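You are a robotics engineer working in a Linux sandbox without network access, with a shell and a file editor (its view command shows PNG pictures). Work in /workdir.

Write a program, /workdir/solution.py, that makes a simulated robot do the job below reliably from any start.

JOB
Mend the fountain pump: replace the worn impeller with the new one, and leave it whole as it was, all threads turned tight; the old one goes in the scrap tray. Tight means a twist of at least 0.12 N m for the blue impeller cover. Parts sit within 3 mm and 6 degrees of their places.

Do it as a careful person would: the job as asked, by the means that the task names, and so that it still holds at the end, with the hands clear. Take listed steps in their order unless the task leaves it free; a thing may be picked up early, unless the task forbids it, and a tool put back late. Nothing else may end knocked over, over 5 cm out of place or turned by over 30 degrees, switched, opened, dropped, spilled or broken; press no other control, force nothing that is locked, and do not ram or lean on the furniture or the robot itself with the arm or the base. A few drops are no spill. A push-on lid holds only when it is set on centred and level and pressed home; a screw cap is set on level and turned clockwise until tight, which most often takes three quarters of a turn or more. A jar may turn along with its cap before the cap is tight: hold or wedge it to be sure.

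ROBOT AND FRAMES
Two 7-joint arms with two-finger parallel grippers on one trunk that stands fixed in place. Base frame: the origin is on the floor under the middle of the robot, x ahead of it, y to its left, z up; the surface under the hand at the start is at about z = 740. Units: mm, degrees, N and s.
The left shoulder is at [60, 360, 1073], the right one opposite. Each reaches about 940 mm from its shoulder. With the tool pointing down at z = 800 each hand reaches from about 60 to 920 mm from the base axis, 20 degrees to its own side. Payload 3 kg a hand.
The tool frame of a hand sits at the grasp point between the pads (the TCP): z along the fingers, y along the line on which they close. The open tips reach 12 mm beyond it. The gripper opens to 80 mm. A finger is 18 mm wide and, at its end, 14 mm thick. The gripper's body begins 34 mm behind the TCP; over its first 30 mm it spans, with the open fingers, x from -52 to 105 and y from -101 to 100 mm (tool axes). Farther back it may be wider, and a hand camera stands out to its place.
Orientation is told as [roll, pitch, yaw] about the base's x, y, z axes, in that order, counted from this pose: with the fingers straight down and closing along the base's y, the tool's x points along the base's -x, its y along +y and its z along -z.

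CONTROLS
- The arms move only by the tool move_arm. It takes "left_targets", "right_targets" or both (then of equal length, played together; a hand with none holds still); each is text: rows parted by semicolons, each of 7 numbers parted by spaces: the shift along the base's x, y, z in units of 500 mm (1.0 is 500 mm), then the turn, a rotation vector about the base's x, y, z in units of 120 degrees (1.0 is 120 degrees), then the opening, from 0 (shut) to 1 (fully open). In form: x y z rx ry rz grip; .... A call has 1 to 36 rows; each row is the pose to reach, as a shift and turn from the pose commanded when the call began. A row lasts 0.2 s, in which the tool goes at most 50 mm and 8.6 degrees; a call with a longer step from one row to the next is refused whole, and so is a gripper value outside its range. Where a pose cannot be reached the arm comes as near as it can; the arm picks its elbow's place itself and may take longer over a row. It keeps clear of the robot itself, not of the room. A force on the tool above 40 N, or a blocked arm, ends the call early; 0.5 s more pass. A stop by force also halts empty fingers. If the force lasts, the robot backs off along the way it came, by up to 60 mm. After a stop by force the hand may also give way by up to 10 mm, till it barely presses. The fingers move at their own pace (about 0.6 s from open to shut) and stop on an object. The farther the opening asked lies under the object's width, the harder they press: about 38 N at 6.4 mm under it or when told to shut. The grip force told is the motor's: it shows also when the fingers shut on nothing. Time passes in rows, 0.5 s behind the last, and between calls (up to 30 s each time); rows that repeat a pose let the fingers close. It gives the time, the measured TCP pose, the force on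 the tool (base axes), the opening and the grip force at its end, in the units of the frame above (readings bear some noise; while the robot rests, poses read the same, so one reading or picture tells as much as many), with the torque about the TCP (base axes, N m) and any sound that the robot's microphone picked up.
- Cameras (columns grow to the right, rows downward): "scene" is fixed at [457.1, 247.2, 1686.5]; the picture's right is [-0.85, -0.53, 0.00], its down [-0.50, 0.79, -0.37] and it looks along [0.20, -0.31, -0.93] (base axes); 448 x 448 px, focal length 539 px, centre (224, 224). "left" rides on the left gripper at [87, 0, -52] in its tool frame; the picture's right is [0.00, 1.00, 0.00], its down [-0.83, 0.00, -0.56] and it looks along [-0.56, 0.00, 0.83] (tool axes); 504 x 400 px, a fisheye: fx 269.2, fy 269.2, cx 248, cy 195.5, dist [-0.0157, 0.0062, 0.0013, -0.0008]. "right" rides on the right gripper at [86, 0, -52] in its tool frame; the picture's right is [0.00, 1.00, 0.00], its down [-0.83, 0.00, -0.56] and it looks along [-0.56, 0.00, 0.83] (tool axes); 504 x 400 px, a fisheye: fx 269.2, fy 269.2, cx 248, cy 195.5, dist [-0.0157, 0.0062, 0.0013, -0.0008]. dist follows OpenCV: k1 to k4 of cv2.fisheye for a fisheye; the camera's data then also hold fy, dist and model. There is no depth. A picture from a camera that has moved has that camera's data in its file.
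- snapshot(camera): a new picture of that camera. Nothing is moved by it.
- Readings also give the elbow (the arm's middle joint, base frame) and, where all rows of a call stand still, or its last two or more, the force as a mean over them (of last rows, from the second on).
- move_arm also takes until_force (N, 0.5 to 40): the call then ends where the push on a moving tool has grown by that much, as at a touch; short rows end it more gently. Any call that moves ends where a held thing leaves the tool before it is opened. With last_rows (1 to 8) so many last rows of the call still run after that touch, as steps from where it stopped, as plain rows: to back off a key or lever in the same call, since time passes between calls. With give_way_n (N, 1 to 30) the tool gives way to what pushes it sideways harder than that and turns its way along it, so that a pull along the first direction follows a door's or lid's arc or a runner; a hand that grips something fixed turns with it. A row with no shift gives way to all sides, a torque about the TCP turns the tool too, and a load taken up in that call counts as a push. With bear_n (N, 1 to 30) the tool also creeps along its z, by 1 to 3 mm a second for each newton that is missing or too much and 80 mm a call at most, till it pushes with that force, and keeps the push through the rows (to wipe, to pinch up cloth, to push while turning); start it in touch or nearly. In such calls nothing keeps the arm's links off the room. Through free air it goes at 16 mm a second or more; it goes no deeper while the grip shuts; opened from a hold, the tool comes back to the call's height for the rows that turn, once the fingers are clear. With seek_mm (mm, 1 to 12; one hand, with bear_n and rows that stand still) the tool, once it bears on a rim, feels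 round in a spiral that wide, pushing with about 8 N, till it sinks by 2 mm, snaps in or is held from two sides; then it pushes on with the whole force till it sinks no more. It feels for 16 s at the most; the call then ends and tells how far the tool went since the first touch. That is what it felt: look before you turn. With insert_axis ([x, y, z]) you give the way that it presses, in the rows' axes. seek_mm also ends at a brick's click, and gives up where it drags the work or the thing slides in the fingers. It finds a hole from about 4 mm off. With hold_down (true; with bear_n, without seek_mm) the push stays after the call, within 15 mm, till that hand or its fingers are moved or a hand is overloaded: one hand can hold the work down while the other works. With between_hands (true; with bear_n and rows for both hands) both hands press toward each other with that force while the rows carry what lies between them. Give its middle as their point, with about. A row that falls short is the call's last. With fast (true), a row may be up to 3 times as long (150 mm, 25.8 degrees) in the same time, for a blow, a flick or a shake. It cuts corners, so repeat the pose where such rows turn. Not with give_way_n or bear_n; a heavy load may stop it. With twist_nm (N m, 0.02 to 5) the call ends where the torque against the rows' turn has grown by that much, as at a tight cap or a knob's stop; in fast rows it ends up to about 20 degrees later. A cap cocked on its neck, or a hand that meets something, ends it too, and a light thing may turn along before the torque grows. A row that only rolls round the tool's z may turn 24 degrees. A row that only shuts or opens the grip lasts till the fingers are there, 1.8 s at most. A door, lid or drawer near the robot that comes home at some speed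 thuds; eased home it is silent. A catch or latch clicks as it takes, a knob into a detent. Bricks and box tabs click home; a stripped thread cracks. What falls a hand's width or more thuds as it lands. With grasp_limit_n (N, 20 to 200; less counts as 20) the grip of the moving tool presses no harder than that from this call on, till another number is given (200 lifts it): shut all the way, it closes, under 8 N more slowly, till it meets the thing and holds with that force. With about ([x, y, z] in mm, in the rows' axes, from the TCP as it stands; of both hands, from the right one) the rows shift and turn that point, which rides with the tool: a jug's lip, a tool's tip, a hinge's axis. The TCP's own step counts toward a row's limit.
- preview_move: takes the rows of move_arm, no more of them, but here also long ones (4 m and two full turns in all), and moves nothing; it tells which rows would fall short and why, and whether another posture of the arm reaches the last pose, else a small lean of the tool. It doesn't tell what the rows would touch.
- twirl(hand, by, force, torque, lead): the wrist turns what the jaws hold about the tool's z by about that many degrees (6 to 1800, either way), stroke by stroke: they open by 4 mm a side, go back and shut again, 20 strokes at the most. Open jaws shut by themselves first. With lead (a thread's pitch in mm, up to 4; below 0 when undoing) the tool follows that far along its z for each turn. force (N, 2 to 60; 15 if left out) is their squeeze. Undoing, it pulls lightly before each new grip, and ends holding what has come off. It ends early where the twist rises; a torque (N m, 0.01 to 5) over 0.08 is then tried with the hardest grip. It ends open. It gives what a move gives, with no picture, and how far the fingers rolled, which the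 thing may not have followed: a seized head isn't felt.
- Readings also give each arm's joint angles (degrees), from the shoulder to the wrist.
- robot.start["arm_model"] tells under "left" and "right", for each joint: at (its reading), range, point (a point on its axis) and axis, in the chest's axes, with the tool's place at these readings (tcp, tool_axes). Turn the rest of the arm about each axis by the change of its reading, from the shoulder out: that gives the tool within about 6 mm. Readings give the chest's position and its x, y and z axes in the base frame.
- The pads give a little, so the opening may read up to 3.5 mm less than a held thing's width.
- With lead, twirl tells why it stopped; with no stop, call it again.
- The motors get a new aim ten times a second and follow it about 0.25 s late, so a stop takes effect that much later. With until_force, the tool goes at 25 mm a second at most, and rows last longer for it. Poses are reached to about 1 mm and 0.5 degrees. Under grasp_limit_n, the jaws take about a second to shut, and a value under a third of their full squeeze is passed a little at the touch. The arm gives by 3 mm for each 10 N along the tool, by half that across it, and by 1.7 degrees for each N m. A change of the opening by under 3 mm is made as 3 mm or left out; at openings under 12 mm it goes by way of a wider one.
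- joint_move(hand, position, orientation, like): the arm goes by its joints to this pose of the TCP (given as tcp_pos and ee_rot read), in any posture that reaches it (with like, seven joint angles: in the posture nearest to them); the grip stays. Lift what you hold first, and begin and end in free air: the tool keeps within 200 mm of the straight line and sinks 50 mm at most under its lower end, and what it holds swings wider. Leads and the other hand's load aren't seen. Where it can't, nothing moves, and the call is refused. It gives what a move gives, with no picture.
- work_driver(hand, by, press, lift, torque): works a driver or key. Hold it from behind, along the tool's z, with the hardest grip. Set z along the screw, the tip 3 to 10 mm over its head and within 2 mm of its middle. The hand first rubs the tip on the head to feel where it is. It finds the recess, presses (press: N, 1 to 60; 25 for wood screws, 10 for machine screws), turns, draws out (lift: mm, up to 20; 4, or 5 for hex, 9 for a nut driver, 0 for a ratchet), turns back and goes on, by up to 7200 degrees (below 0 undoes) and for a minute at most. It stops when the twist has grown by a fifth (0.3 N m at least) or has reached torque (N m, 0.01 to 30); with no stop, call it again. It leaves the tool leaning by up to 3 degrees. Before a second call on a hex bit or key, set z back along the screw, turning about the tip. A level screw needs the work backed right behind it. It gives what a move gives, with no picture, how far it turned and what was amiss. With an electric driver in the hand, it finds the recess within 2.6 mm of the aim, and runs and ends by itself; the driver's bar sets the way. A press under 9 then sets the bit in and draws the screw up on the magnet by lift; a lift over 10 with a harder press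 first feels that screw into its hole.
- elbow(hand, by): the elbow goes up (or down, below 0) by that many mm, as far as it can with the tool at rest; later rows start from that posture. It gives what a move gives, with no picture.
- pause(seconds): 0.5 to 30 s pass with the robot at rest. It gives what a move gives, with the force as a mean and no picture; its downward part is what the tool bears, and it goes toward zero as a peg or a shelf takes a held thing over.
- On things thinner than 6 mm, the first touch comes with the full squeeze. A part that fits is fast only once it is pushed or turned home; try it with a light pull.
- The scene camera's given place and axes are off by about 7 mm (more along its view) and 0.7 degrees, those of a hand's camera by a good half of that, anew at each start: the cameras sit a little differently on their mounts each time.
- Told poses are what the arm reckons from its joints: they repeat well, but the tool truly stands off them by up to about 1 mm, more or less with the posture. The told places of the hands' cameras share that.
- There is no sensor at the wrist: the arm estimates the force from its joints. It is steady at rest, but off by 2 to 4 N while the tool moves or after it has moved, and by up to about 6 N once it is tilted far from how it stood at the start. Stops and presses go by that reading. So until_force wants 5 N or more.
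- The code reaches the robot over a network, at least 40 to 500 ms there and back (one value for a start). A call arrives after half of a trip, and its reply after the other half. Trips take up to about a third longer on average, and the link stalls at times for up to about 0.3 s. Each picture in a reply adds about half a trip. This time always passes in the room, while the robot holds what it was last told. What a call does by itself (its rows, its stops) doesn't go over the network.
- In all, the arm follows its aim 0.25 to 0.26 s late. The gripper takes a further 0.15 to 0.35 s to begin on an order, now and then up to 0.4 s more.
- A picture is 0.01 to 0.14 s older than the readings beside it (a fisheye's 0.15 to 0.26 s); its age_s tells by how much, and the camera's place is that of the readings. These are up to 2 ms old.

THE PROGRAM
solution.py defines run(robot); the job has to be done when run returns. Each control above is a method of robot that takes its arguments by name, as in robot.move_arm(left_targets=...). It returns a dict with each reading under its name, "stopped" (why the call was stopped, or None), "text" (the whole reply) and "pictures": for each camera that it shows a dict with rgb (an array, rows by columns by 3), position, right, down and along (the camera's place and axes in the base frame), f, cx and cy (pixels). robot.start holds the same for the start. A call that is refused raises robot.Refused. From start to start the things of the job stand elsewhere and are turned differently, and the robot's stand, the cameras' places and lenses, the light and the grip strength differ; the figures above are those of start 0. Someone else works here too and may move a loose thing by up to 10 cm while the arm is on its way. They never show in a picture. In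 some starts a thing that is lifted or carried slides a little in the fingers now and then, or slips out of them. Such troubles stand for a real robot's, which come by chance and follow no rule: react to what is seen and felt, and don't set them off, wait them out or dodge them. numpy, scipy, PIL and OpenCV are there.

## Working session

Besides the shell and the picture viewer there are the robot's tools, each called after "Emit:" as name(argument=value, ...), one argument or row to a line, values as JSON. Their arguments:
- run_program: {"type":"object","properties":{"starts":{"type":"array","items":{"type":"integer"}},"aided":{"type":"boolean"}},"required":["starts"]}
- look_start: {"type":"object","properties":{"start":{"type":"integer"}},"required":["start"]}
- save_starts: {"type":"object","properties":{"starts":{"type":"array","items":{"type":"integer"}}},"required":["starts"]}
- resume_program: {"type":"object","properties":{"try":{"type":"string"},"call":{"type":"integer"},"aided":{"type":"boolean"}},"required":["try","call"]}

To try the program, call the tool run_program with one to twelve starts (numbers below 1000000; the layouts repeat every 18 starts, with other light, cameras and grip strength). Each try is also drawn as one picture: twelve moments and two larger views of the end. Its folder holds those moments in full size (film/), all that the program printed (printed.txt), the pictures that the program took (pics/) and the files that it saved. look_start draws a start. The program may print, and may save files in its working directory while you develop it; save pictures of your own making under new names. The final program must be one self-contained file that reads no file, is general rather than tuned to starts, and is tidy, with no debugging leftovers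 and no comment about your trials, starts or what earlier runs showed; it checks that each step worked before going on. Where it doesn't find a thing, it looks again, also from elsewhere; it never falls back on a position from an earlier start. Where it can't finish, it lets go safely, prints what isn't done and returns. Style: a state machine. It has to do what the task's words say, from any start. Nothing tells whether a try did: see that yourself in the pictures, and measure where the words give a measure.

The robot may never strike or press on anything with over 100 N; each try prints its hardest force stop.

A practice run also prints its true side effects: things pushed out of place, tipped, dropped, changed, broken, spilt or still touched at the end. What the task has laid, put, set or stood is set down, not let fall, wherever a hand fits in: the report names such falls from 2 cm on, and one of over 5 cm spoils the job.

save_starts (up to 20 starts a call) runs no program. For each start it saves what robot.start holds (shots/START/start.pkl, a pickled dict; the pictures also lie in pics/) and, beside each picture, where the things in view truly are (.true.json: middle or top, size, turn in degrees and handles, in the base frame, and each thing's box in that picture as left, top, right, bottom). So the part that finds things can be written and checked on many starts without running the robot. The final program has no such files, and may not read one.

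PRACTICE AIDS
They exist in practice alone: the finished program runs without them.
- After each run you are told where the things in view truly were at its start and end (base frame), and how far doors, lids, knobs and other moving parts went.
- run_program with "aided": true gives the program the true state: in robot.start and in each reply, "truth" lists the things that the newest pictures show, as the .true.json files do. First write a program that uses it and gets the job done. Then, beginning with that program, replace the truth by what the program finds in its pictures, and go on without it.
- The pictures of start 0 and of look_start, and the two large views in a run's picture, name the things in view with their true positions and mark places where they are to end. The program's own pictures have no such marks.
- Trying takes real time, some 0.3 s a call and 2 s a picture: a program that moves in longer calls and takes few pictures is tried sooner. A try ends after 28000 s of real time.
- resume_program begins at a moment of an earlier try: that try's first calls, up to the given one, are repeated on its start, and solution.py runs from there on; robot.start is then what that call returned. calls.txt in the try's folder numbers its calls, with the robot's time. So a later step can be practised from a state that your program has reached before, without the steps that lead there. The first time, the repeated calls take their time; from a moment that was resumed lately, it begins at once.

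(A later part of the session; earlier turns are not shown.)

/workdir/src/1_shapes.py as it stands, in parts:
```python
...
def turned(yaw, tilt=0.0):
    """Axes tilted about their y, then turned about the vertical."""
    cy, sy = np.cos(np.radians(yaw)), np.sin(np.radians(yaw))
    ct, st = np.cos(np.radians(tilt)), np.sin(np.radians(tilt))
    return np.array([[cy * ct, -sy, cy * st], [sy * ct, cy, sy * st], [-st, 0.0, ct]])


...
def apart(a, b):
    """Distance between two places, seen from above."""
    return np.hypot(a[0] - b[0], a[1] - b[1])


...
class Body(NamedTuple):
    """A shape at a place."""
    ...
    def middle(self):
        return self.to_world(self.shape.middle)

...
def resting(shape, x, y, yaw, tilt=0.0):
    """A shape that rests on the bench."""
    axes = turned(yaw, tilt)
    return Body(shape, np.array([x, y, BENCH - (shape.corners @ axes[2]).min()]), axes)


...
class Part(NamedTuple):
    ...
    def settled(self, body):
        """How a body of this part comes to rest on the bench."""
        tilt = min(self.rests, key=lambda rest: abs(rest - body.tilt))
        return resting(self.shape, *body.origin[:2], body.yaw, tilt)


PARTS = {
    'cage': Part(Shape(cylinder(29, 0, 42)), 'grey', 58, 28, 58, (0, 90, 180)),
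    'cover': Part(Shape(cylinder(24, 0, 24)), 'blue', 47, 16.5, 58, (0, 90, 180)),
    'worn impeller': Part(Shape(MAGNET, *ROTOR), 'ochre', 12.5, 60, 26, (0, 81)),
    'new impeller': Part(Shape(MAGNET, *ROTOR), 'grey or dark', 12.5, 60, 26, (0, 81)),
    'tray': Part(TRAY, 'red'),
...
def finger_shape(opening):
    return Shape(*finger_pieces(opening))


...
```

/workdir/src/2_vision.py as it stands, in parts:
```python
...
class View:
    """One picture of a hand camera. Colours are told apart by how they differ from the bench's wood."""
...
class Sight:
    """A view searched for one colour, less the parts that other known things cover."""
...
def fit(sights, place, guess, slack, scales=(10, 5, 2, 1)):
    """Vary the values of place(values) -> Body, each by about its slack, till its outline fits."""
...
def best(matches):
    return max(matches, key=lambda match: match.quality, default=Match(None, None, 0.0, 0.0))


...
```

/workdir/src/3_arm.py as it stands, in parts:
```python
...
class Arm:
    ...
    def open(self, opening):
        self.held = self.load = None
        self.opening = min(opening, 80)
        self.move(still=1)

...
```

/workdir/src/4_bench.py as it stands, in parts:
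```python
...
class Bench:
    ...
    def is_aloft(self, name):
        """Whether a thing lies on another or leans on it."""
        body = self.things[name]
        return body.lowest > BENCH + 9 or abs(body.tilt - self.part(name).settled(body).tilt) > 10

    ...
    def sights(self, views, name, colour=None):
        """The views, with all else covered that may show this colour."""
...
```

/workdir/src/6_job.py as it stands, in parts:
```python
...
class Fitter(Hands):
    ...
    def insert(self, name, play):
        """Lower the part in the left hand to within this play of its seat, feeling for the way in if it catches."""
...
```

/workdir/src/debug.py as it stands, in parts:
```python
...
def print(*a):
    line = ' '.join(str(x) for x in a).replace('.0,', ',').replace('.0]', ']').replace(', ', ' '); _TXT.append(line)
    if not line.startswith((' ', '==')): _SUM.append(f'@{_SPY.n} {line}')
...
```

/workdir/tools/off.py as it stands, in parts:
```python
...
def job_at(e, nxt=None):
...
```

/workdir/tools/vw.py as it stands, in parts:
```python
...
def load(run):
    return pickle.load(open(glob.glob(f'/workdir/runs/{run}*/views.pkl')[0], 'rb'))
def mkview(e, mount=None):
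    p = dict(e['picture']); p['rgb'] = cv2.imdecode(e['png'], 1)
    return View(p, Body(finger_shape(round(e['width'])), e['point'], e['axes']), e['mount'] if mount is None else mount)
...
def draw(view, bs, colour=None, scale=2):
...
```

```bash
cd /workdir && cat src/1_shapes.py src/2_vision.py
```

```text
"""Mend the fountain pump: swap the worn impeller for the new one.

The pump is carried to a clear place on the bench. There the right hand holds its body while the
left hand takes off cage, cover and worn impeller, and fits the new impeller, cover and cage.
The pump then goes back to where it stood, and the worn impeller into the scrap tray.
Things are found by fitting their outlines to the pictures of the hand cameras.

Lengths are in mm, angles in degrees, forces in N and torques in N m.
"""
from collections import Counter, deque
from contextlib import suppress
from functools import lru_cache
from itertools import product
from operator import itemgetter
from typing import NamedTuple

import cv2
import numpy as np
from scipy.ndimage import map_coordinates
from scipy.spatial import ConvexHull
from scipy.spatial.transform import Rotation

BENCH = 740.0
UP = np.array([0.0, 0.0, 1.0])


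# ---------------------------------------------------------------- geometry

def turned(yaw, tilt=0.0):
    """Axes tilted about their y, then turned about the vertical."""
    cy, sy = np.cos(np.radians(yaw)), np.sin(np.radians(yaw))
    ct, st = np.cos(np.radians(tilt)), np.sin(np.radians(tilt))
    return np.array([[cy * ct, -sy, cy * st], [sy * ct, cy, sy * st], [-st, 0.0, ct]])


def heading(vector):
    return np.degrees(np.arctan2(vector[1], vector[0]))


def wrapped(angle):
    return (angle + 180) % 360 - 180


def apart(a, b):
    """Distance between two places, seen from above."""
    return np.hypot(a[0] - b[0], a[1] - b[1])


def along_ring(corners, spacing):
    """Points along a closed polygon."""
    sides = zip(corners, np.roll(corners, -1, axis=0))
    return np.vstack([np.linspace(a, b, int(np.linalg.norm(b - a) / spacing) + 1, endpoint=False)
                      for a, b in sides])


def cylinder(radius, low, high, x=0.0):
    angles = np.radians(np.arange(0, 360, 15))
    ring = np.c_[x + radius * np.cos(angles), radius * np.sin(angles)]
    return np.vstack([np.c_[ring, np.full(len(ring), z)] for z in (low, high)])


def box(xs, ys, zs, bevel=0.0):
    corners = np.array(list(product(xs, ys, zs)), float)
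    if not bevel:
        return corners
    inward = np.sign(corners.mean(axis=0) - corners) * bevel
    return np.vstack([corners + inward * mask for mask in 1 - np.eye(3)])


class Shape:
    """A solid made of convex pieces, each given by its corners. Faint pieces show no sure edge in a picture."""

    def __init__(self, *pieces, faint=()):
        self.pieces = [np.array(piece, float) for piece in (*pieces, *faint)]
        self.clear_pieces = self.pieces[:len(pieces)]
        hulls = [ConvexHull(piece) for piece in self.pieces]
        self.planes = [np.unique(hull.equations.round(4), axis=0) for hull in hulls]
        edges = np.vstack([along_ring(hull.points[face], 8) for hull in hulls for face in hull.simplices])
        self.points = edges[np.unique((edges / 7).round(), axis=0, return_index=True)[1]]
        self.corners = np.vstack(self.pieces)
        self.middle = (self.corners.min(axis=0) + self.corners.max(axis=0)) / 2
        self.radius = np.linalg.norm(self.corners - self.middle, axis=1).max()

    def distance(self, points):
        """How near these points come to the solid; below zero where they are inside."""
        points = points[np.linalg.norm(points - self.middle, axis=1) < self.radius + 40]
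        if not len(points):
            return 40.0
        return min((points @ planes[:, :3].T + planes[:, 3]).max(axis=1).min() for planes in self.planes)


class Body(NamedTuple):
    """A shape at a place."""
    shape: Shape
    origin: np.ndarray
    axes: np.ndarray

    @property
    def middle(self):
        return self.to_world(self.shape.middle)

    @property
    def lowest(self):
        return self.to_world(self.shape.corners)[:, 2].min()

    @property
    def tilt(self):
        return np.degrees(np.arccos(np.clip(self.axes[2, 2], -1, 1)))

    @property
    def leans(self):
        return 8 < self.tilt < 172

    @property
    def yaw(self):
        """Which way it leans, or else how it is turned about the vertical."""
        return heading(self.axes[:, 2]) if self.leans else wrapped(heading(self.axes[:, 1]) - 90)

    def to_world(self, points):
        return points @ self.axes.T + self.origin

    def to_local(self, points):
        return (points - self.origin) @ self.axes

    def reversed(self):
        """The same body with top and foot changed over."""
        return Body(self.shape, self.to_world(2 * self.shape.middle), self.axes @ turned(0, 180))

    def seen_from(self, hand):
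        """This body in the tool frame of a hand."""
        return Body(self.shape, (self.origin - hand.point) @ hand.axes, hand.axes.T @ self.axes)

    def carried_by(self, hand):
        """This body, given in the tool frame of a hand, in the room."""
        return Body(self.shape, hand.point + hand.axes @ self.origin, hand.axes @ self.axes)

    def is_over(self, other, margin):
        """Whether, seen from above, its middle lies within the other's bounds grown by a margin."""
        half = other.shape.corners.max(axis=0) - other.shape.middle
        return (abs(other.to_local(self.middle) - other.shape.middle) < half + margin)[:2].all()

    def gap(self, other):
        """Free space between two bodies, told up to 40 mm."""
        if np.linalg.norm(self.middle - other.middle) > self.shape.radius + other.shape.radius + 40:
            return 40.0
        return min(40.0, self.shape.distance(self.to_local(other.to_world(other.shape.points))),
                   other.shape.distance(other.to_local(self.to_world(self.shape.points))))


def resting(shape, x, y, yaw, tilt=0.0):
    """A shape that rests on the bench."""
    axes = turned(yaw, tilt)
    return Body(shape, np.array([x, y, BENCH - (shape.corners @ axes[2]).min()]), axes)


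# ---------------------------------------------------------------- the things and the hand

MAGNET = cylinder(9.5, 0, 34)
ROTOR = cylinder(15, 34, 36.5), cylinder(12.5, 36.5, 44), cylinder(6.3, 44, 66)
TRAY = Shape(box((-64, 64), (-49, 49), (0, 4)),
             *(box((side * 63, side * 69), (-51, 51), (0, 34)) for side in (-1, 1)),
             *(box((-66, 66), (side * 48, side * 54), (0, 34)) for side in (-1, 1)))
SHEET = [np.vstack([box((x, x + 4), (y, y + 140), (z,)) for x, z in ((0, 0), (135, 265))]) for y in (-210, -70, 70)]
LEAFLET = Shape(*SHEET, faint=[np.vstack([piece, piece[:4] + (190, 0, 0)]) for piece in SHEET])


class Part(NamedTuple):
    shape: Shape
    colour: str
    width: float = 0.0      # between the fingers
    grip: float = 0.0       # height of the grasp point over its foot
    seat: float = 0.0       # height of its foot over the bench when it is home in the pump
    rests: tuple = (0,)     # the tilts at which it can rest on the bench

    @property
    def is_cup(self):
        return 180 in self.rests

    def settled(self, body):
        """How a body of this part comes to rest on the bench."""
        tilt = min(self.rests, key=lambda rest: abs(rest - body.tilt))
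        return resting(self.shape, *body.origin[:2], body.yaw, tilt)


PARTS = {
    'cage': Part(Shape(cylinder(29, 0, 42)), 'grey', 58, 28, 58, (0, 90, 180)),
    'cover': Part(Shape(cylinder(24, 0, 24)), 'blue', 47, 16.5, 58, (0, 90, 180)),
    'worn impeller': Part(Shape(MAGNET, *ROTOR), 'ochre', 12.5, 60, 26, (0, 81)),
    'new impeller': Part(Shape(MAGNET, *ROTOR), 'grey or dark', 12.5, 60, 26, (0, 81)),
    'tray': Part(TRAY, 'red'),
    'leaflet': Part(LEAFLET, 'grey'),
}


@lru_cache(maxsize=None)
def pump_part(topmost):
    """The pump with this part outermost. It stands on its impeller's axis, the nozzle toward +x."""
    pieces = [box((-33.5, 67.5), (-29, 29), (0, 57.5), bevel=4.4), box((67, 78), (-5, 5), (14, 24)),
              cylinder(19, 58, 72), cylinder(8, 58, 87, x=53)]
    if topmost is None:
        return Part(Shape(*pieces), 'grey or dark')
    part = PARTS[topmost]
    pieces += [piece + part.seat * UP for piece in part.shape.pieces]
    if topmost == 'cover':
        pieces.append(cylinder(6.3, 82, 92))
    return Part(Shape(*pieces), 'grey or dark', part.width, part.seat + part.grip)


def finger_pieces(opening):
    """Both fingers in the tool frame: tip, slanted link and root."""
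    tip = box((-9, 9), (0, 14.4), (-6, 8.8))
    link = np.vstack([box((-9, 9), (7.5, 15.5), (-6,)), box((-11, 11), (17, 25.5), (-22.7,))])
    root = box((-11, 11), (11, 25.5), (-42, -22.7))
    return [(piece + (0, opening / 2, 0)) * (1, side, 1) for piece in (tip, link, root) for side in (-1, 1)]


@lru_cache(maxsize=None)
def finger_shape(opening):
    return Shape(*finger_pieces(opening))


@lru_cache(maxsize=None)
def hand_shape(opening):
    """All that must stay clear of the room: fingers, housing, camera and wrist."""
    tips = [box((-9, 9), (side * opening / 2, side * (opening / 2 + 14)), (0, 12)) for side in (-1, 1)]
    return Shape(*finger_pieces(opening), *tips, box((-32, 32), (-101, 101), (-105, -34)),
                 box((-52, 0), (-40, 40), (-105, -45)), box((0, 105), (-35, 35), (-105, -34)),
                 cylinder(55, -260, -105))


def hand_at(pose, opening):
    return Body(hand_shape(round(opening)), pose.point, pose.axes)


# ---------------------------------------------------------------- vision

def disc(radius):
    return cv2.getStructuringElement(cv2.MORPH_ELLIPSE, (2 * radius + 1,) * 2)


def edged(patches, signal):
    """Above zero in these patches. Their blurred edge is put where the signal has risen half way."""
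    patches = cv2.morphologyEx(patches.astype(np.uint8), cv2.MORPH_OPEN, disc(1))
    half = (cv2.dilate(signal, disc(4)) + cv2.erode(signal, disc(4))) / 2
    edge = np.where(cv2.dilate(patches, disc(2)), signal - half, -0.1)
    return np.where(cv2.erode(patches, disc(2)), 0.1, edge).astype(np.float32)


class View:
    """One picture of a hand camera. Colours are told apart by how they differ from the bench's wood."""

    def __init__(self, picture, fingers, mount_error):
        self.picture = picture
        self.fingers = fingers
        self.eye = np.array(picture['position']) + fingers.axes @ mount_error
        self.axes = np.column_stack([picture[name] for name in ('right', 'down', 'along')])
        self.centre = np.array([picture['cx'], picture['cy']])
        self.focal = np.array([picture['f'], picture.get('fy', picture['f'])])
        self.size = picture['rgb'].shape[:2]
        pixels = np.dstack(np.meshgrid(np.arange(self.size[1]), np.arange(self.size[0])))
        rays = self.rays(pixels)
        in_tool = rays @ fingers.axes
        housing = in_tool[..., 2] < -0.36 * in_tool[..., 0]
        self.blind = housing | (rays @ self.axes[:, 2] < 0.53)
        spots = self.hit(pixels, BENCH)
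        self.on_bench = ((rays[..., 2] < -0.05) & (spots[..., 0] > 270) & (spots[..., 0] < 1100)
                         & (abs(spots[..., 1]) < 520))
        self.smooth = cv2.GaussianBlur(picture['rgb'].astype(np.float32), (0, 0), 0.7)
        self.colours = self.sort_colours()
        self.fields = {}

    def sort_colours(self):
        """For each colour a picture that is above zero where that colour is seen."""
        logs = np.log(self.smooth + 1)
        red, blue = logs[..., 0] - logs[..., 1], logs[..., 2] - logs[..., 1]
        usable = self.on_bench & ~self.blind & ~self.painted([self.fingers], 15)
        warmth = red - blue
        counts, levels = np.histogram(warmth[usable], bins=80, range=(0.0, 0.8))
        counts = np.convolve(counts, [1, 2, 3, 2, 1], 'same')
        warmest_peak = np.flatnonzero(counts >= 0.4 * counts.max())[-1]
        wood = usable & (abs(warmth - levels[warmest_peak] + 0.02) < 0.07)
        if not wood.any():
            wood = ~self.blind
        red, blue = red - np.median(red[wood]), blue - np.median(blue[wood])
        greyness, redness = 3.1 * blue - 2.1 * red, 3.1 * red + 2.1 * blue
        brightness = np.exp(logs[..., 1] - np.median(logs[..., 1][wood]))
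        coolness = brightness * (np.exp(blue) - np.exp(red))
        grey = edged(greyness > 0.4, coolness)
        return {'grey': grey, 'grey or dark': np.maximum(grey, edged(brightness < 0.5, -brightness)),
                'pale': edged((greyness > 0.4) & (greyness < 1.7) & (brightness > 0.7), coolness),
                'black': edged(brightness < 0.25, -brightness), 'blue': edged(greyness > 1.7, coolness),
                'ochre': edged((greyness < -0.45) & (redness < 0.6), -coolness), 'red': redness - 0.8}

    def bent(self, angle):
        """The lens's factor on a ray's angle from its axis."""
        return np.polyval([*self.picture['dist'][::-1], 1], np.minimum(angle, 1.4) ** 2)

    def project(self, points):
        local = (points - self.eye) @ self.axes
        off_axis = np.hypot(local[..., 0], local[..., 1]) + 1e-9
        angle = np.arctan2(off_axis, local[..., 2])
        return self.centre + self.focal * local[..., :2] * (angle * self.bent(angle) / off_axis)[..., None]

    def rays(self, pixels):
        flat = (np.asarray(pixels) - self.centre) / self.focal
        radius = np.linalg.norm(flat, axis=-1, keepdims=True) + 1e-9
        angle = radius / self.bent(radius / self.bent(radius))
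        return np.concatenate([flat / radius * np.sin(angle), np.cos(angle)], axis=-1) @ self.axes.T

    def hit(self, pixels, height):
        rays = self.rays(pixels)
        return self.eye + rays * (height - self.eye[2]) / np.minimum(rays[..., 2:], -1e-3)

    def rims(self, body, pieces=None):
        """The outline of each piece of a body, as points in the room."""
        for piece in pieces or body.shape.pieces:
            corners = body.to_world(piece)
            rays = corners - self.eye
            distance = np.linalg.norm(rays.mean(axis=0))
            ahead = rays.mean(axis=0) / distance
            if (rays @ self.axes[:, 2]).max() > 0 and ahead @ self.axes[:, 2] > -0.3:
                across = np.linalg.svd(ahead[None])[2][1:].T
                flat = rays @ across / np.maximum(rays @ ahead, 5)[:, None]
                hull = cv2.convexHull(flat.astype(np.float32), returnPoints=False).ravel()
                yield along_ring(corners[hull], distance / 90)

    def painted(self, bodies, grow=0):
        """The pixels that these bodies cover, grown or shrunk by so many pixels."""
        mask = np.zeros(self.size, np.uint8)
        for body in bodies:
            for rim in self.rims(body):
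                cv2.fillPoly(mask, [np.round(self.project(rim) * 16).astype(np.int32)], 1, shift=4)
        if grow:
            mask = (cv2.dilate if grow > 0 else cv2.erode)(mask, disc(abs(grow)))
        return mask > 0

    def field(self, colour):
        """Signed distance in pixels to the edge of a colour's patches, at twice the resolution."""
        if colour not in self.fields:
            mask = (cv2.resize(self.colours[colour], None, fx=2, fy=2) > 0).astype(np.uint8)
            mask = cv2.morphologyEx(mask, cv2.MORPH_OPEN, disc(2))
            mask = cv2.morphologyEx(mask, cv2.MORPH_CLOSE, disc(2))
            for outline in cv2.findContours(mask, cv2.RETR_LIST, cv2.CHAIN_APPROX_SIMPLE)[0]:
                if cv2.contourArea(outline) < 400:
                    cv2.drawContours(mask, [outline], 0, 1, cv2.FILLED)
            inside, outside = (cv2.distanceTransform(m, cv2.DIST_L2, 5) for m in (mask, 1 - mask))
            signed = np.where(mask > 0, 0.5 - inside, np.minimum(outside, 999) - 0.5) / 2
            self.fields[colour] = cv2.GaussianBlur(signed.astype(np.float32), (0, 0), 1)
        return self.fields[colour]


class Sight:
    """A view searched for one colour, less the parts that other known things cover."""

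    def __init__(self, view, colour, covered=()):
        self.view = view
        self.field = view.field(colour)
        self.hidden = view.blind | view.painted(covered, 5)

    def misfit(self, points):
        column, row = self.view.project(points).T
        return map_coordinates(self.field, [2 * row + 0.5, 2 * column + 0.5], order=1, mode='nearest')

    def pixels(self, points):
        """Where these points are in the picture, and which of them can be seen."""
        column, row = np.round(self.view.project(points)).astype(int).T
        framed = (row > 1) & (row < self.view.size[0] - 2) & (column > 1) & (column < self.view.size[1] - 2)
        pixels = row * framed, column * framed
        return pixels, framed & ~self.hidden[pixels]

    def outline(self, body):
        """The points of a body's outline that can be seen, and which share of it they are."""
        points = np.vstack([np.empty((0, 3)), *self.view.rims(body, body.shape.clear_pieces)])
        pixels, seen = self.pixels(points)
        outer = ~self.view.painted([body], -2)[pixels]
        return points[seen & outer], (seen & outer).sum() / max(outer.sum(), 1)

    def shading(self, body, height):
        """How bright the inside of a cup's end is against its rim; None where that end can't be seen."""
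        ray = self.view.eye - body.to_world(height * UP)
        if np.sign(height - body.shape.middle[2]) * body.axes[:, 2] @ ray < 0.3 * np.linalg.norm(ray):
            return None
        levels = []
        for share, rank in ((0.62, 25), (0.92, 60)):
            pixels, seen = self.pixels(body.to_world(cylinder(share * body.shape.corners[:, 0].max(), height, height)))
            if seen.mean() < 0.6:
                return None
            levels.append(np.percentile(self.view.smooth[pixels].sum(axis=1)[seen], rank))
        return levels[0] / (levels[1] + 1)

    def patches(self, shape, anywhere=False):
        """Places where a patch of the colour has about the size of this shape."""
        mask = (self.field[::2, ::2] < 0) & ~self.hidden & (self.view.on_bench | anywhere)
        _, _, stats, middles = cv2.connectedComponentsWithStats(mask.astype(np.uint8))
        for area, middle in sorted(zip(stats[1:, cv2.CC_STAT_AREA], middles[1:]), key=lambda p: -p[0])[:6]:
            place = self.view.hit(middle, BENCH + 0.8 * shape.middle[2])
            pixels_per_mm = self.view.focal[0] / np.linalg.norm(place - self.view.eye)
            if 0.15 < area / (shape.radius * pixels_per_mm) ** 2 < 6:
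                yield place


class Match(NamedTuple):
    """A fitted body."""
    body: Body
    values: np.ndarray
    agreement: float    # the share of its outline in view that lies on an edge in the pictures
    in_view: float      # the share of its outline that is in view

    @property
    def quality(self):
        return self.agreement * min(1.0, self.in_view / 0.6)


def fit(sights, place, guess, slack, scales=(10, 5, 2, 1)):
    """Vary the values of place(values) -> Body, each by about its slack, till its outline fits."""
    guess = values = np.array(guess, float)
    nudges = np.eye(len(guess))
    prior = nudges / np.square(slack)

    def misfits(trial):
        moved = place(trial)
        return np.concatenate([sight.misfit(moved.to_world(outline)) for sight, outline in zip(sights, outlines)])

    for scale in scales:
        body = place(values)
        outlines = [body.to_local(sight.outline(body)[0]) for sight in sights]
        for _ in range(4):
            errors = misfits(values)
            slopes = np.array([misfits(values + nudge / 2) - misfits(values - nudge / 2) for nudge in nudges])
            weighted = slopes / (1 + (errors / scale) ** 2)
            values = values - np.linalg.solve(weighted @ slopes.T + prior + 0.05 * nudges,
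                                              weighted @ errors + prior @ (values - guess))
    body = place(values)
    outlines, shares = zip(*(sight.outline(body) for sight in sights))
    errors = np.concatenate([sight.misfit(outline) for sight, outline in zip(sights, outlines)])
    return Match(body, values, np.exp(-(errors / 2) ** 2).sum() / (len(errors) + 6), max(shares))


def best(matches):
    return max(matches, key=lambda match: match.quality, default=Match(None, None, 0.0, 0.0))


def crossing(views, spots):
    """Where the lines of sight from two views to two spots pass closest, and by how much they miss."""
    rays = [spot - view.eye for view, spot in zip(views, spots)]
    lengths = np.linalg.lstsq(np.c_[rays[0], -rays[1]], views[1].eye - views[0].eye, rcond=None)[0]
    first, second = (view.eye + length * ray for view, length, ray in zip(views, lengths, rays))
    return (first + second) / 2, np.linalg.norm(first - second)
```

```bash
cd /workdir && cat runs/032_start1017/printed.txt; python3 -c "
from PIL import Image
import glob
ids=[258,262,277,281,300,320]
ims=[Image.open(glob.glob(f'runs/032_start1017/pics/{i:03d}_*.png')[0]) for i in ids]
W,H=ims[0].size
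m=Image.new('RGB',(W*3,H*2))
for k,im in enumerate(ims): m.paste(im,((k%3)*W,(k//3)*H))
m.save('view/a.png')
"; cat tools/inside.py | head -30; python3 tools/inside.py 032
```

```text
bring_pump: the left hand did not get to its pose
take_off_cage: the cage slipped out of the fingers
take_out_worn: the worn impeller slipped out of the fingers
put_in_new: the new impeller slipped out of the fingers
put_in_new: the new impeller is no longer in its place
put_in_new: the new impeller is no longer in its place
put_in_new: the new impeller is no longer in its place
put_on_cage: the cage does not rest where or how it was believed to
The pump is mended.
"""for each run: the last hand picture of the pump with the cover outermost"""
import sys, glob, json, cv2, numpy as np
tiles = []
for r in sorted(glob.glob(f'/workdir/runs/{sys.argv[1]}_*')):
    pick = None
    for p in sorted(glob.glob(r + '/pics/*_left.png')):
        c = json.load(open(p[:-4] + '.json')); im = cv2.imread(p)
        pos = np.array(c.get('position', c.get('pos')))
        if abs(pos[2] - 952) < 4 and np.hypot(pos[0] - 480, pos[1] - 40) < 170:
            t = im[130:290, 168:328]; f = t.astype(float)
            if ((f[..., 0] > 1.5 * f[..., 2]) & (f[..., 0] > 70)).sum() > 1500: pick = t
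    t = cv2.resize(pick if pick is not None else np.zeros((9, 9, 3), np.uint8), (240, 240), interpolation=cv2.INTER_CUBIC)
    cv2.putText(t, r.split('_start')[1], (5, 20), 0, 0.6, (0, 255, 255), 2); tiles.append(t)
while len(tiles) % 6: tiles.append(np.zeros_like(tiles[0]))
cv2.imwrite('/workdir/view/v.png', np.vstack([np.hstack(tiles[i:i + 6]) for i in range(0, len(tiles), 6)]))
```

View /workdir/view/a.png

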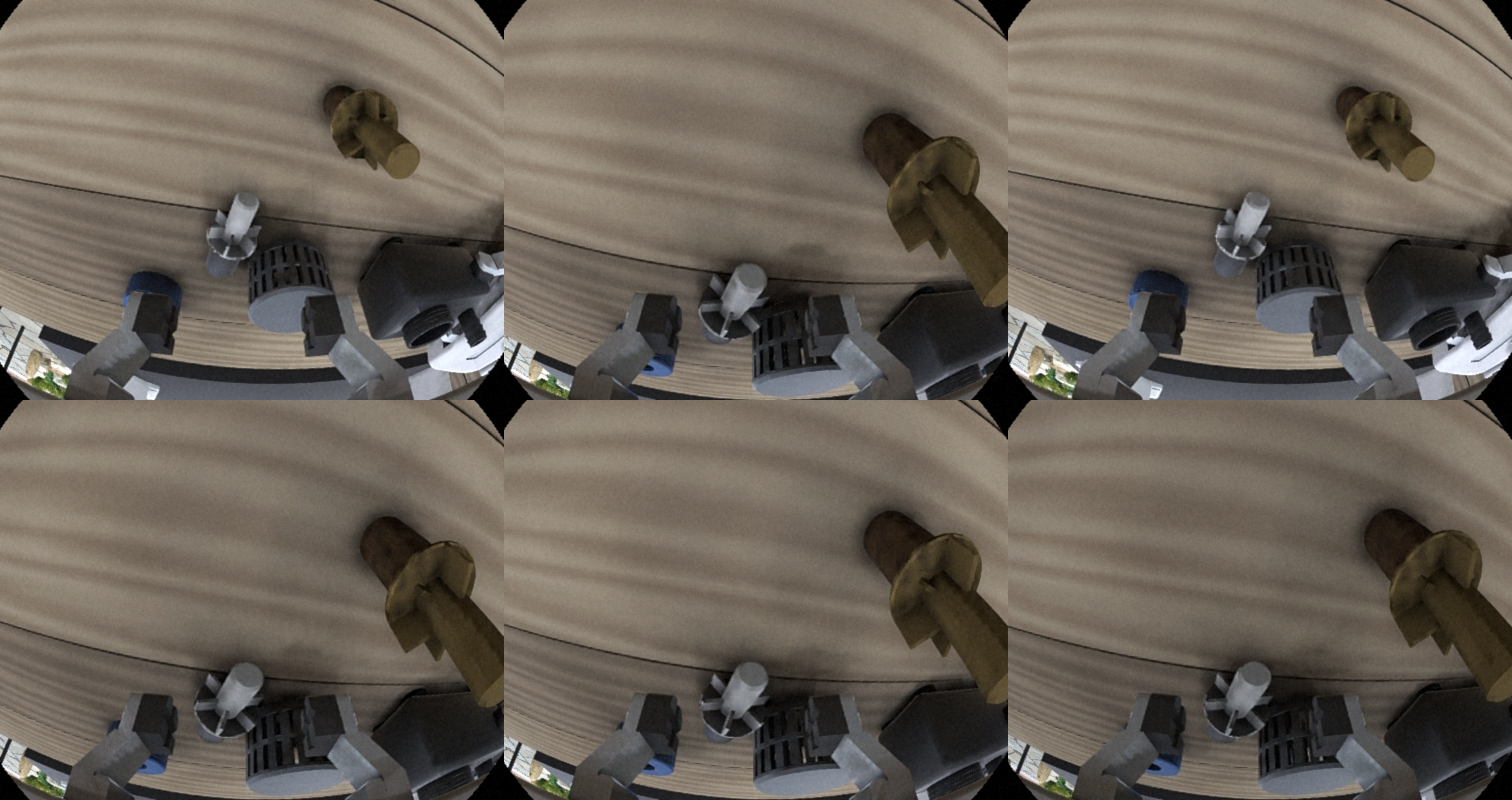

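View /workdir/view/v.png

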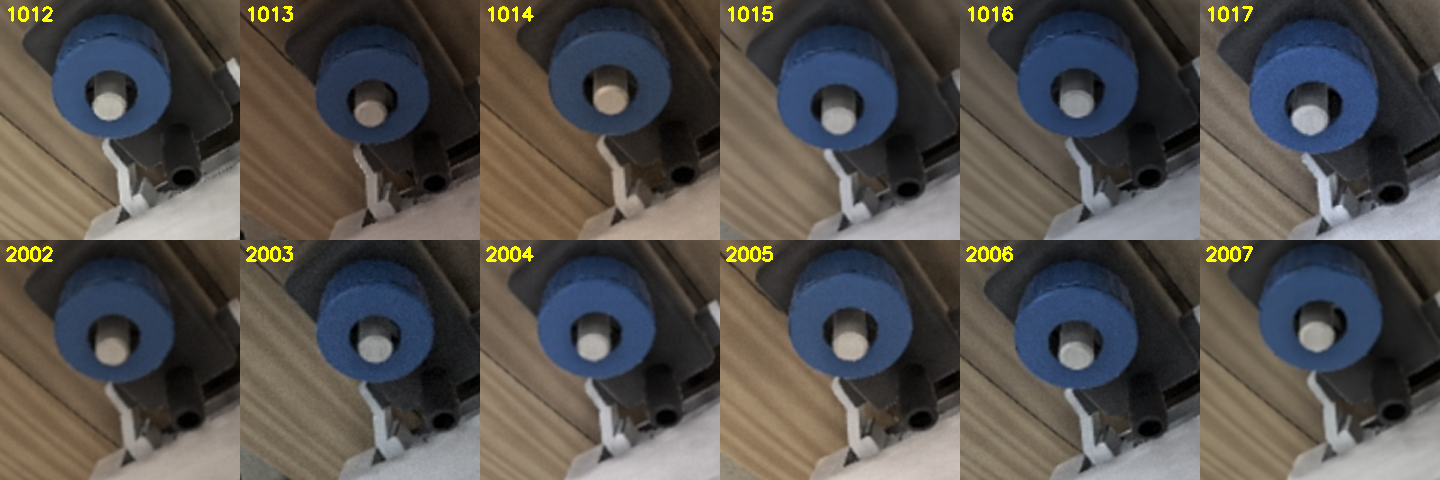

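```bash
cd /workdir && cat runs/032_start1017/pics/262_left.json; echo; cat tools/off.py; sed -n 255,264p runs/032_start1017/calls.txt | cut -c1-200; cat tools/vw.py | head -30
```

```text
{"position": [615.3, 194.2, 832.1], "right": [0.1725, -0.985, 0.0023], "down": [-0.8146, -0.1413, 0.5624], "along": [-0.5537, -0.0989, -0.8269], "f": 269.2, "cx": 248.0, "cy": 195.5, "fy": 269.2, "dist": [-0.0157, 0.0062, 0.0013, -0.0008], "model": "fisheye", "age_s": 0.181}
"""offline job from a logged view"""
import sys; sys.path.insert(0, '/workdir/tools')
from vw import *
class Fake:
    def preview_move(s, **k): return {'text': ''}
    class Refused(Exception): pass
    def __init__(s):
        s.start = pickle.load(open('/workdir/shots/0/start.pkl', 'rb'))
def job_at(e, nxt=None):
    j = Job(Fake())
    j.bench.stack = list(e['stack'])
    j.things.update({n: b for n, b in bodies(e).items() if n != 'load'})
    for arm, (side, p, ax, w) in zip(j.arms, e['hands']):
        arm.point, arm.axes, arm.width = p, ax, w; arm.pose = Pose(p, 0.0); arm.adopt_measured_pose()
    j.pump_is_held = j.right.width < 65 and j.right.pose.tilt > 60
    j.make_way_for = lambda arm: None; j.bench.lost_at = e.get('lost_at')
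    return j
255 402.4 s pause
256 402.5 s snapshot
257 405.8 s move_arm
258 406.9 s pause
259 407.0 s snapshot
260 409.2 s move_arm
261 413.6 s move_arm
262 414.8 s move_arm
263 415.6 s move_arm
264 417.3 s joint_move
"""load views.pkl of a run"""
import sys, pickle, glob, cv2, numpy as np
sys.path.insert(0, '/workdir')
src = ''.join(open(f).read() for f in sorted(glob.glob('/workdir/src/[1-9]_*.py')))
exec(compile(src, 'src', 'exec'))
np.set_printoptions(precision=1, suppress=True, linewidth=200)
NAMES = {'pump': 'fountain pump', 'cage': 'grey strainer cage', 'cover': 'blue impeller cover', 'tray': 'scrap tray'}
def load(run):
    return pickle.load(open(glob.glob(f'/workdir/runs/{run}*/views.pkl')[0], 'rb'))
def mkview(e, mount=None):
    p = dict(e['picture']); p['rgb'] = cv2.imdecode(e['png'], 1)
    return View(p, Body(finger_shape(round(e['width'])), e['point'], e['axes']), e['mount'] if mount is None else mount)
def part_of(e, name):
    return pump_part(e['stack'][-1] if e['stack'] else None) if name == 'pump' else PARTS[name]
def bodies(e):
    b = {n: Body(part_of(e, n).shape, *oa) for n, oa in e['things'].items()}
    if e['load']:
        o, a = e['load']; b['load'] = Body(part_of(e, e['held']).shape, e['point'] + e['axes'] @ o, e['axes'] @ a)
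    return b
def draw(view, bs, colour=None, scale=2):
    im = cv2.resize(view.picture['rgb'], None, fx=scale, fy=scale, interpolation=cv2.INTER_CUBIC)
    if colour:
        m = cv2.resize((view.field(colour) < 0).astype(np.uint8), im.shape[1::-1], interpolation=cv2.INTER_NEAREST)
        cv2.drawContours(im, cv2.findContours(m, cv2.RETR_LIST, cv2.CHAIN_APPROX_NONE)[0], -1, (255, 0, 255), 1)
    for b in bs:
        for rim in view.rims(b):
            cv2.polylines(im, [np.round((view.project(rim) + .5) * scale * 16 - 8).astype(np.int32)], True, (0, 255, 0), 1, cv2.LINE_AA, 4)
    return im
def sheet(ims, cols, out, labels=None):
    ims = [i.copy() for i in ims]
```

```bash
cd /workdir && cat > tools/t1017.py <<'EOF'
import sys, json; sys.path.insert(0, '/workdir/tools')
from off import *
def view_of(path, width):
    c = json.load(open(path[:-4] + '.json')); c['rgb'] = cv2.imread(path)[..., ::-1].copy()
    cam = np.column_stack([c[k] for k in ('right', 'down', 'along')])
    local = np.array([[0, 1, 0], [-.8269, 0, -.5624], [-.5624, 0, .8269]]).T
    axes = cam @ local.T
    point = np.array(c['position']) - axes @ (87, 0, -52)
    return View(c, Body(finger_shape(width), point, axes), np.zeros(3)), point, axes
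if __name__ == '__main__':
  ims = []
  for i in (258, 262, 281, 300, 320):
    v, p, a = view_of(f'/workdir/runs/032_start1017/pics/{i}_left.png', 46)
    out = []
    for colour in ('grey or dark', 'grey', 'pale'):
        s = Sight(v, colour, [v.fingers])
        m = fit([s], lambda x: resting(PARTS['new impeller'].shape, *x, 0), (*p[:2], 0), (20, 20, .1))
        out.append(f'{colour} {m.values[:2]} a{m.agreement:.2f} s{m.in_view:.2f}')
        if i in (262,): ims.append(draw(v, [m.body], colour)[400:800, 250:750])
    print(i, p, *out, sep=' | ')
  cv2.imwrite('/workdir/view/a.png', np.hstack(ims)[..., ::-1])
EOF
python3 tools/t1017.py
```

```text
258 | [530.4 179.6 828.7] | grey or dark [523.4 185.6] a0.22 s1.00 | grey [516.2 183.7] a0.35 s1.00 | pale [521.2 185.1] a0.24 s1.00
262 | [529.6 179.1 780.1] | grey or dark [517.  184.2] a0.20 s0.73 | grey [511.3 179.8] a0.28 s0.76 | pale [510.4 182.1] a0.26 s0.76
281 | [529.7 179.2 780.8] | grey or dark [518.  185.1] a0.18 s0.71 | grey [510.6 178.6] a0.26 s0.77 | pale [512.1 186.1] a0.11 s0.66
300 | [528.8 179.3 780.3] | grey or dark [516.6 184.2] a0.19 s0.74 | grey [514.8 183.1] a0.32 s0.79 | pale [514.3 183.6] a0.20 s0.75
320 | [529.3 179.  780.8] | grey or dark [516.4 183.9] a0.17 s0.74 | grey [514.2 182.4] a0.31 s0.79 | pale [513.2 184.8] a0.14 s0.71
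```

View /workdir/view/a.png

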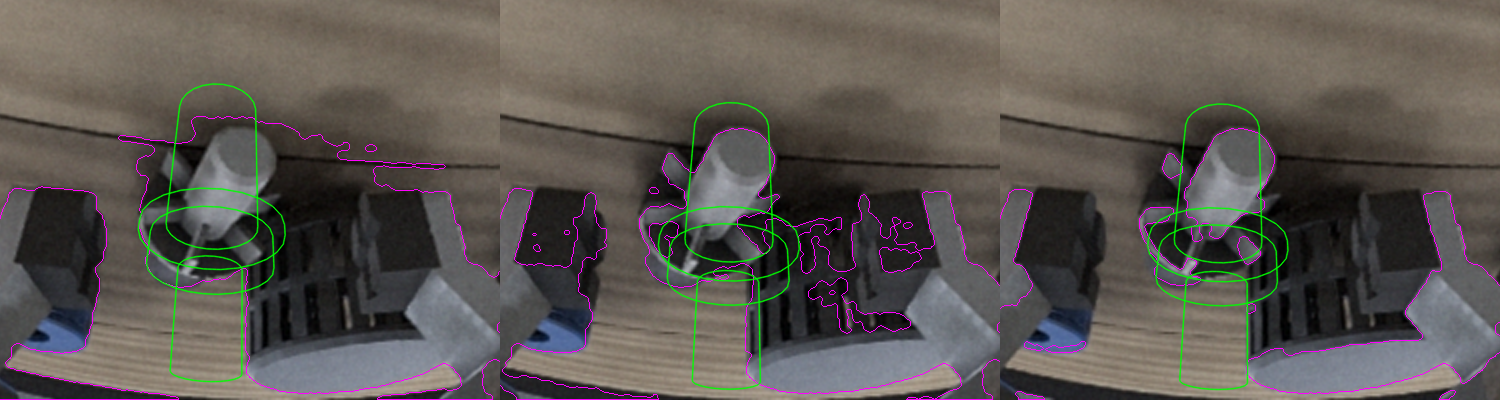

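```bash
cd /workdir && cat > tools/t1017b.py <<'EOF'
import sys, json; sys.path.insert(0, '/workdir/tools')
from t1017 import *
ims = []
sh = PARTS['new impeller'].shape
v, p, a = view_of('/workdir/runs/032_start1017/pics/258_left.png', 46)
ms = [fit([Sight(v, 'grey or dark', [v.fingers])], lambda x: resting(sh, *x, 81), (*(p - turned(y, 81) @ (0, 0, 60))[:2], y), (20, 20, 20)) for y in range(-60, 61, 15)]
m0 = best(ms); print(m0.values, m0.agreement)
vc = best(fit([Sight(v, 'grey', [v.fingers])], lambda x: resting(PARTS['cage'].shape, *x, 0), (x0, y0, 0), (20, 20, .1)) for x0 in (470, 490, 510) for y0 in (120, 140)); print(vc.values, vc.agreement)
for i in (258, 262, 281, 300, 320):
    v, p, a = view_of(f'/workdir/runs/032_start1017/pics/{i}_left.png', 46)
    out = []
    for colour in ('grey or dark', 'grey', 'pale'):
        s = Sight(v, colour, [v.fingers, vc.body])
        m = fit([s], lambda x: resting(sh, *x, 81), m0.values, (20, 20, 20))
        out.append(f'{colour} {m.values} a{m.agreement:.2f} s{m.in_view:.2f}')
        if i in (262,): ims.append(draw(v, [m.body], colour)[400:800, 250:750])
    print(i, *out, sep=' | ')
cv2.imwrite('/workdir/view/a.png', np.hstack(ims)[..., ::-1])
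EOF
python3 tools/t1017b.py
```

```text
[469.  189.8  -4.8] 0.26669645
[454.8 136.9  -0. ] 0.6646988
258 | grey or dark [468.  189.7  -4.9] a0.25 s1.00 | grey [462.2 189.1  -7.6] a0.58 s1.00 | pale [464.7 190.4  -8.6] a0.44 s1.00
262 | grey or dark [465.8 193.5  -8.7] a0.24 s0.79 | grey [460.8 182.3  -3.2] a0.54 s0.84 | pale [461.9 190.  -10.4] a0.50 s0.87
281 | grey or dark [471.7 199.3 -20.8] a0.20 s0.76 | grey [463.  195.2 -15.8] a0.34 s0.71 | pale [461.8 189.6 -10.3] a0.46 s0.81
300 | grey or dark [466.7 192.8  -8.2] a0.24 s0.79 | grey [463.2 195.1 -15.3] a0.35 s0.75 | pale [462.1 189.7 -10.1] a0.47 s0.87
320 | grey or dark [466.4 193.3  -8.5] a0.24 s0.83 | grey [461.5 183.9  -4.7] a0.55 s0.87 | pale [462.7 191.3 -11.5] a0.45 s0.89
```

View /workdir/view/a.png

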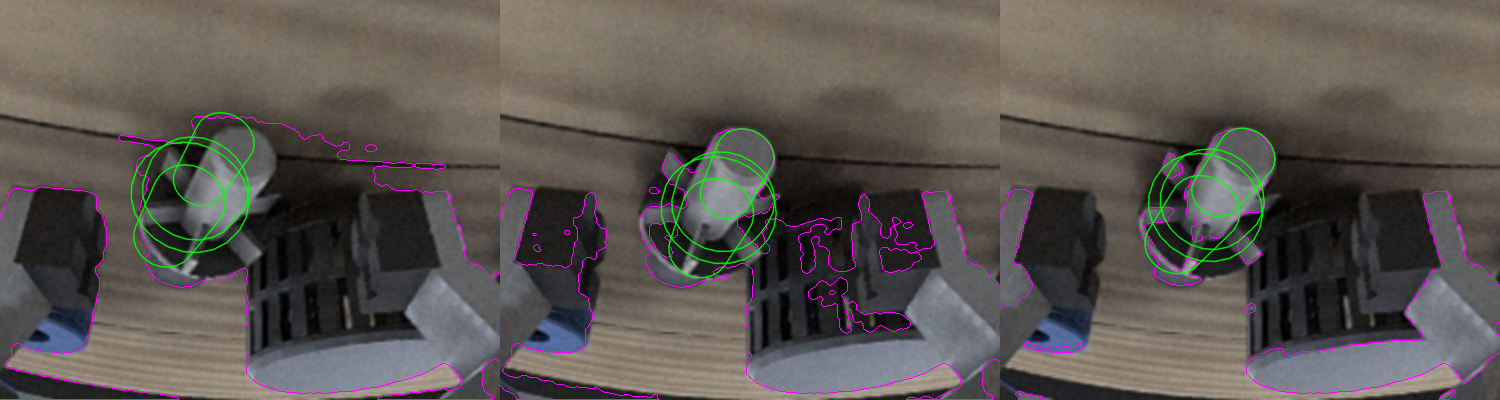

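```bash
cd /workdir && cat > tools/tnew.py <<'EOF'
import sys; sys.path.insert(0, '/workdir/tools')
from off import *
from multiprocessing import Pool
def one(path):
    L = pickle.load(open(path, 'rb')); rows = []
    for k, e in enumerate(L):
        try:
            if e['caller'] != 'look_at' or 'new impeller' not in e['things'] or 'new impeller' not in e['fresh']: continue
        except KeyError: return []
        j = job_at(e); b = j.things['new impeller']
        if apart(b.middle, e['point']) > 45 or j.bench.is_aloft('new impeller'): continue
        t = e['truth']['new impeller']; v = mkview(e); b = PARTS['new impeller'].settled(b)
        if abs(t['tilt'] - b.tilt) > 15: continue
        r = []
        for colour in ('grey or dark', 'grey', 'pale'):
            m = fit(j.bench.sights([v], 'new impeller', colour), lambda x: resting(b.shape, *x, b.tilt), (*b.origin[:2], b.yaw), (20, 20, 20 if b.leans else .1))
            r.append((m.quality, m.agreement, apart(m.body.middle, t['centre'])))
        rows.append((path.split('/')[-2], k, b.tilt, e['point'][2] - b.middle[2], r))
    return rows
if __name__ == '__main__':
    paths = [p for n in ('026', '028', '029', '030', '025') for p in glob.glob(f'/workdir/runs/{n}_*/views.pkl')]
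    rows = sum(Pool(4).map(one, paths), [])
    for lying in (False, True):
        R = np.array([r[4] for r in rows if (r[2] > 40) == lying])
        pick = R[np.arange(len(R)), R[:, :, 0].argmax(1)]
        print('lying' if lying else 'upright', len(R), 'chosen', np.bincount(R[:, :, 0].argmax(1)))
        for lab, A in (('god', R[:, 0]), ('grey', R[:, 1]), ('pale', R[:, 2]), ('best', pick)):
            print(f'  {lab}: agreement min {A[:,1].min():.2f} p10 {np.percentile(A[:,1],10):.2f} med {np.median(A[:,1]):.2f} err med {np.median(A[:,2]):.2f} p90 {np.percentile(A[:,2],90):.2f} max {A[:,2].max():.2f}')
EOF
nproc; time python3 tools/tnew.py
```

```text
2
upright 123 chosen [120   1   2]
  god: agreement min 0.38 p10 0.62 med 0.70 err med 1.17 p90 2.36 max 5.83
  grey: agreement min 0.13 p10 0.30 med 0.54 err med 1.19 p90 3.88 max 16.94
  pale: agreement min 0.27 p10 0.32 med 0.44 err med 2.88 p90 14.73 max 31.66
  best: agreement min 0.49 p10 0.62 med 0.70 err med 1.17 p90 2.32 max 5.82
lying 5 chosen [0 5]
  god: agreement min 0.40 p10 0.41 med 0.48 err med 1.91 p90 2.06 max 2.15
  grey: agreement min 0.70 p10 0.70 med 0.71 err med 2.78 p90 6.42 max 8.68
  pale: agreement min 0.38 p10 0.44 med 0.55 err med 2.77 p90 10.69 max 15.84
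  best: agreement min 0.70 p10 0.70 med 0.71 err med 2.78 p90 6.42 max 8.68
real	0m15.453s
user	0m28.182s
sys	0m1.088s
```

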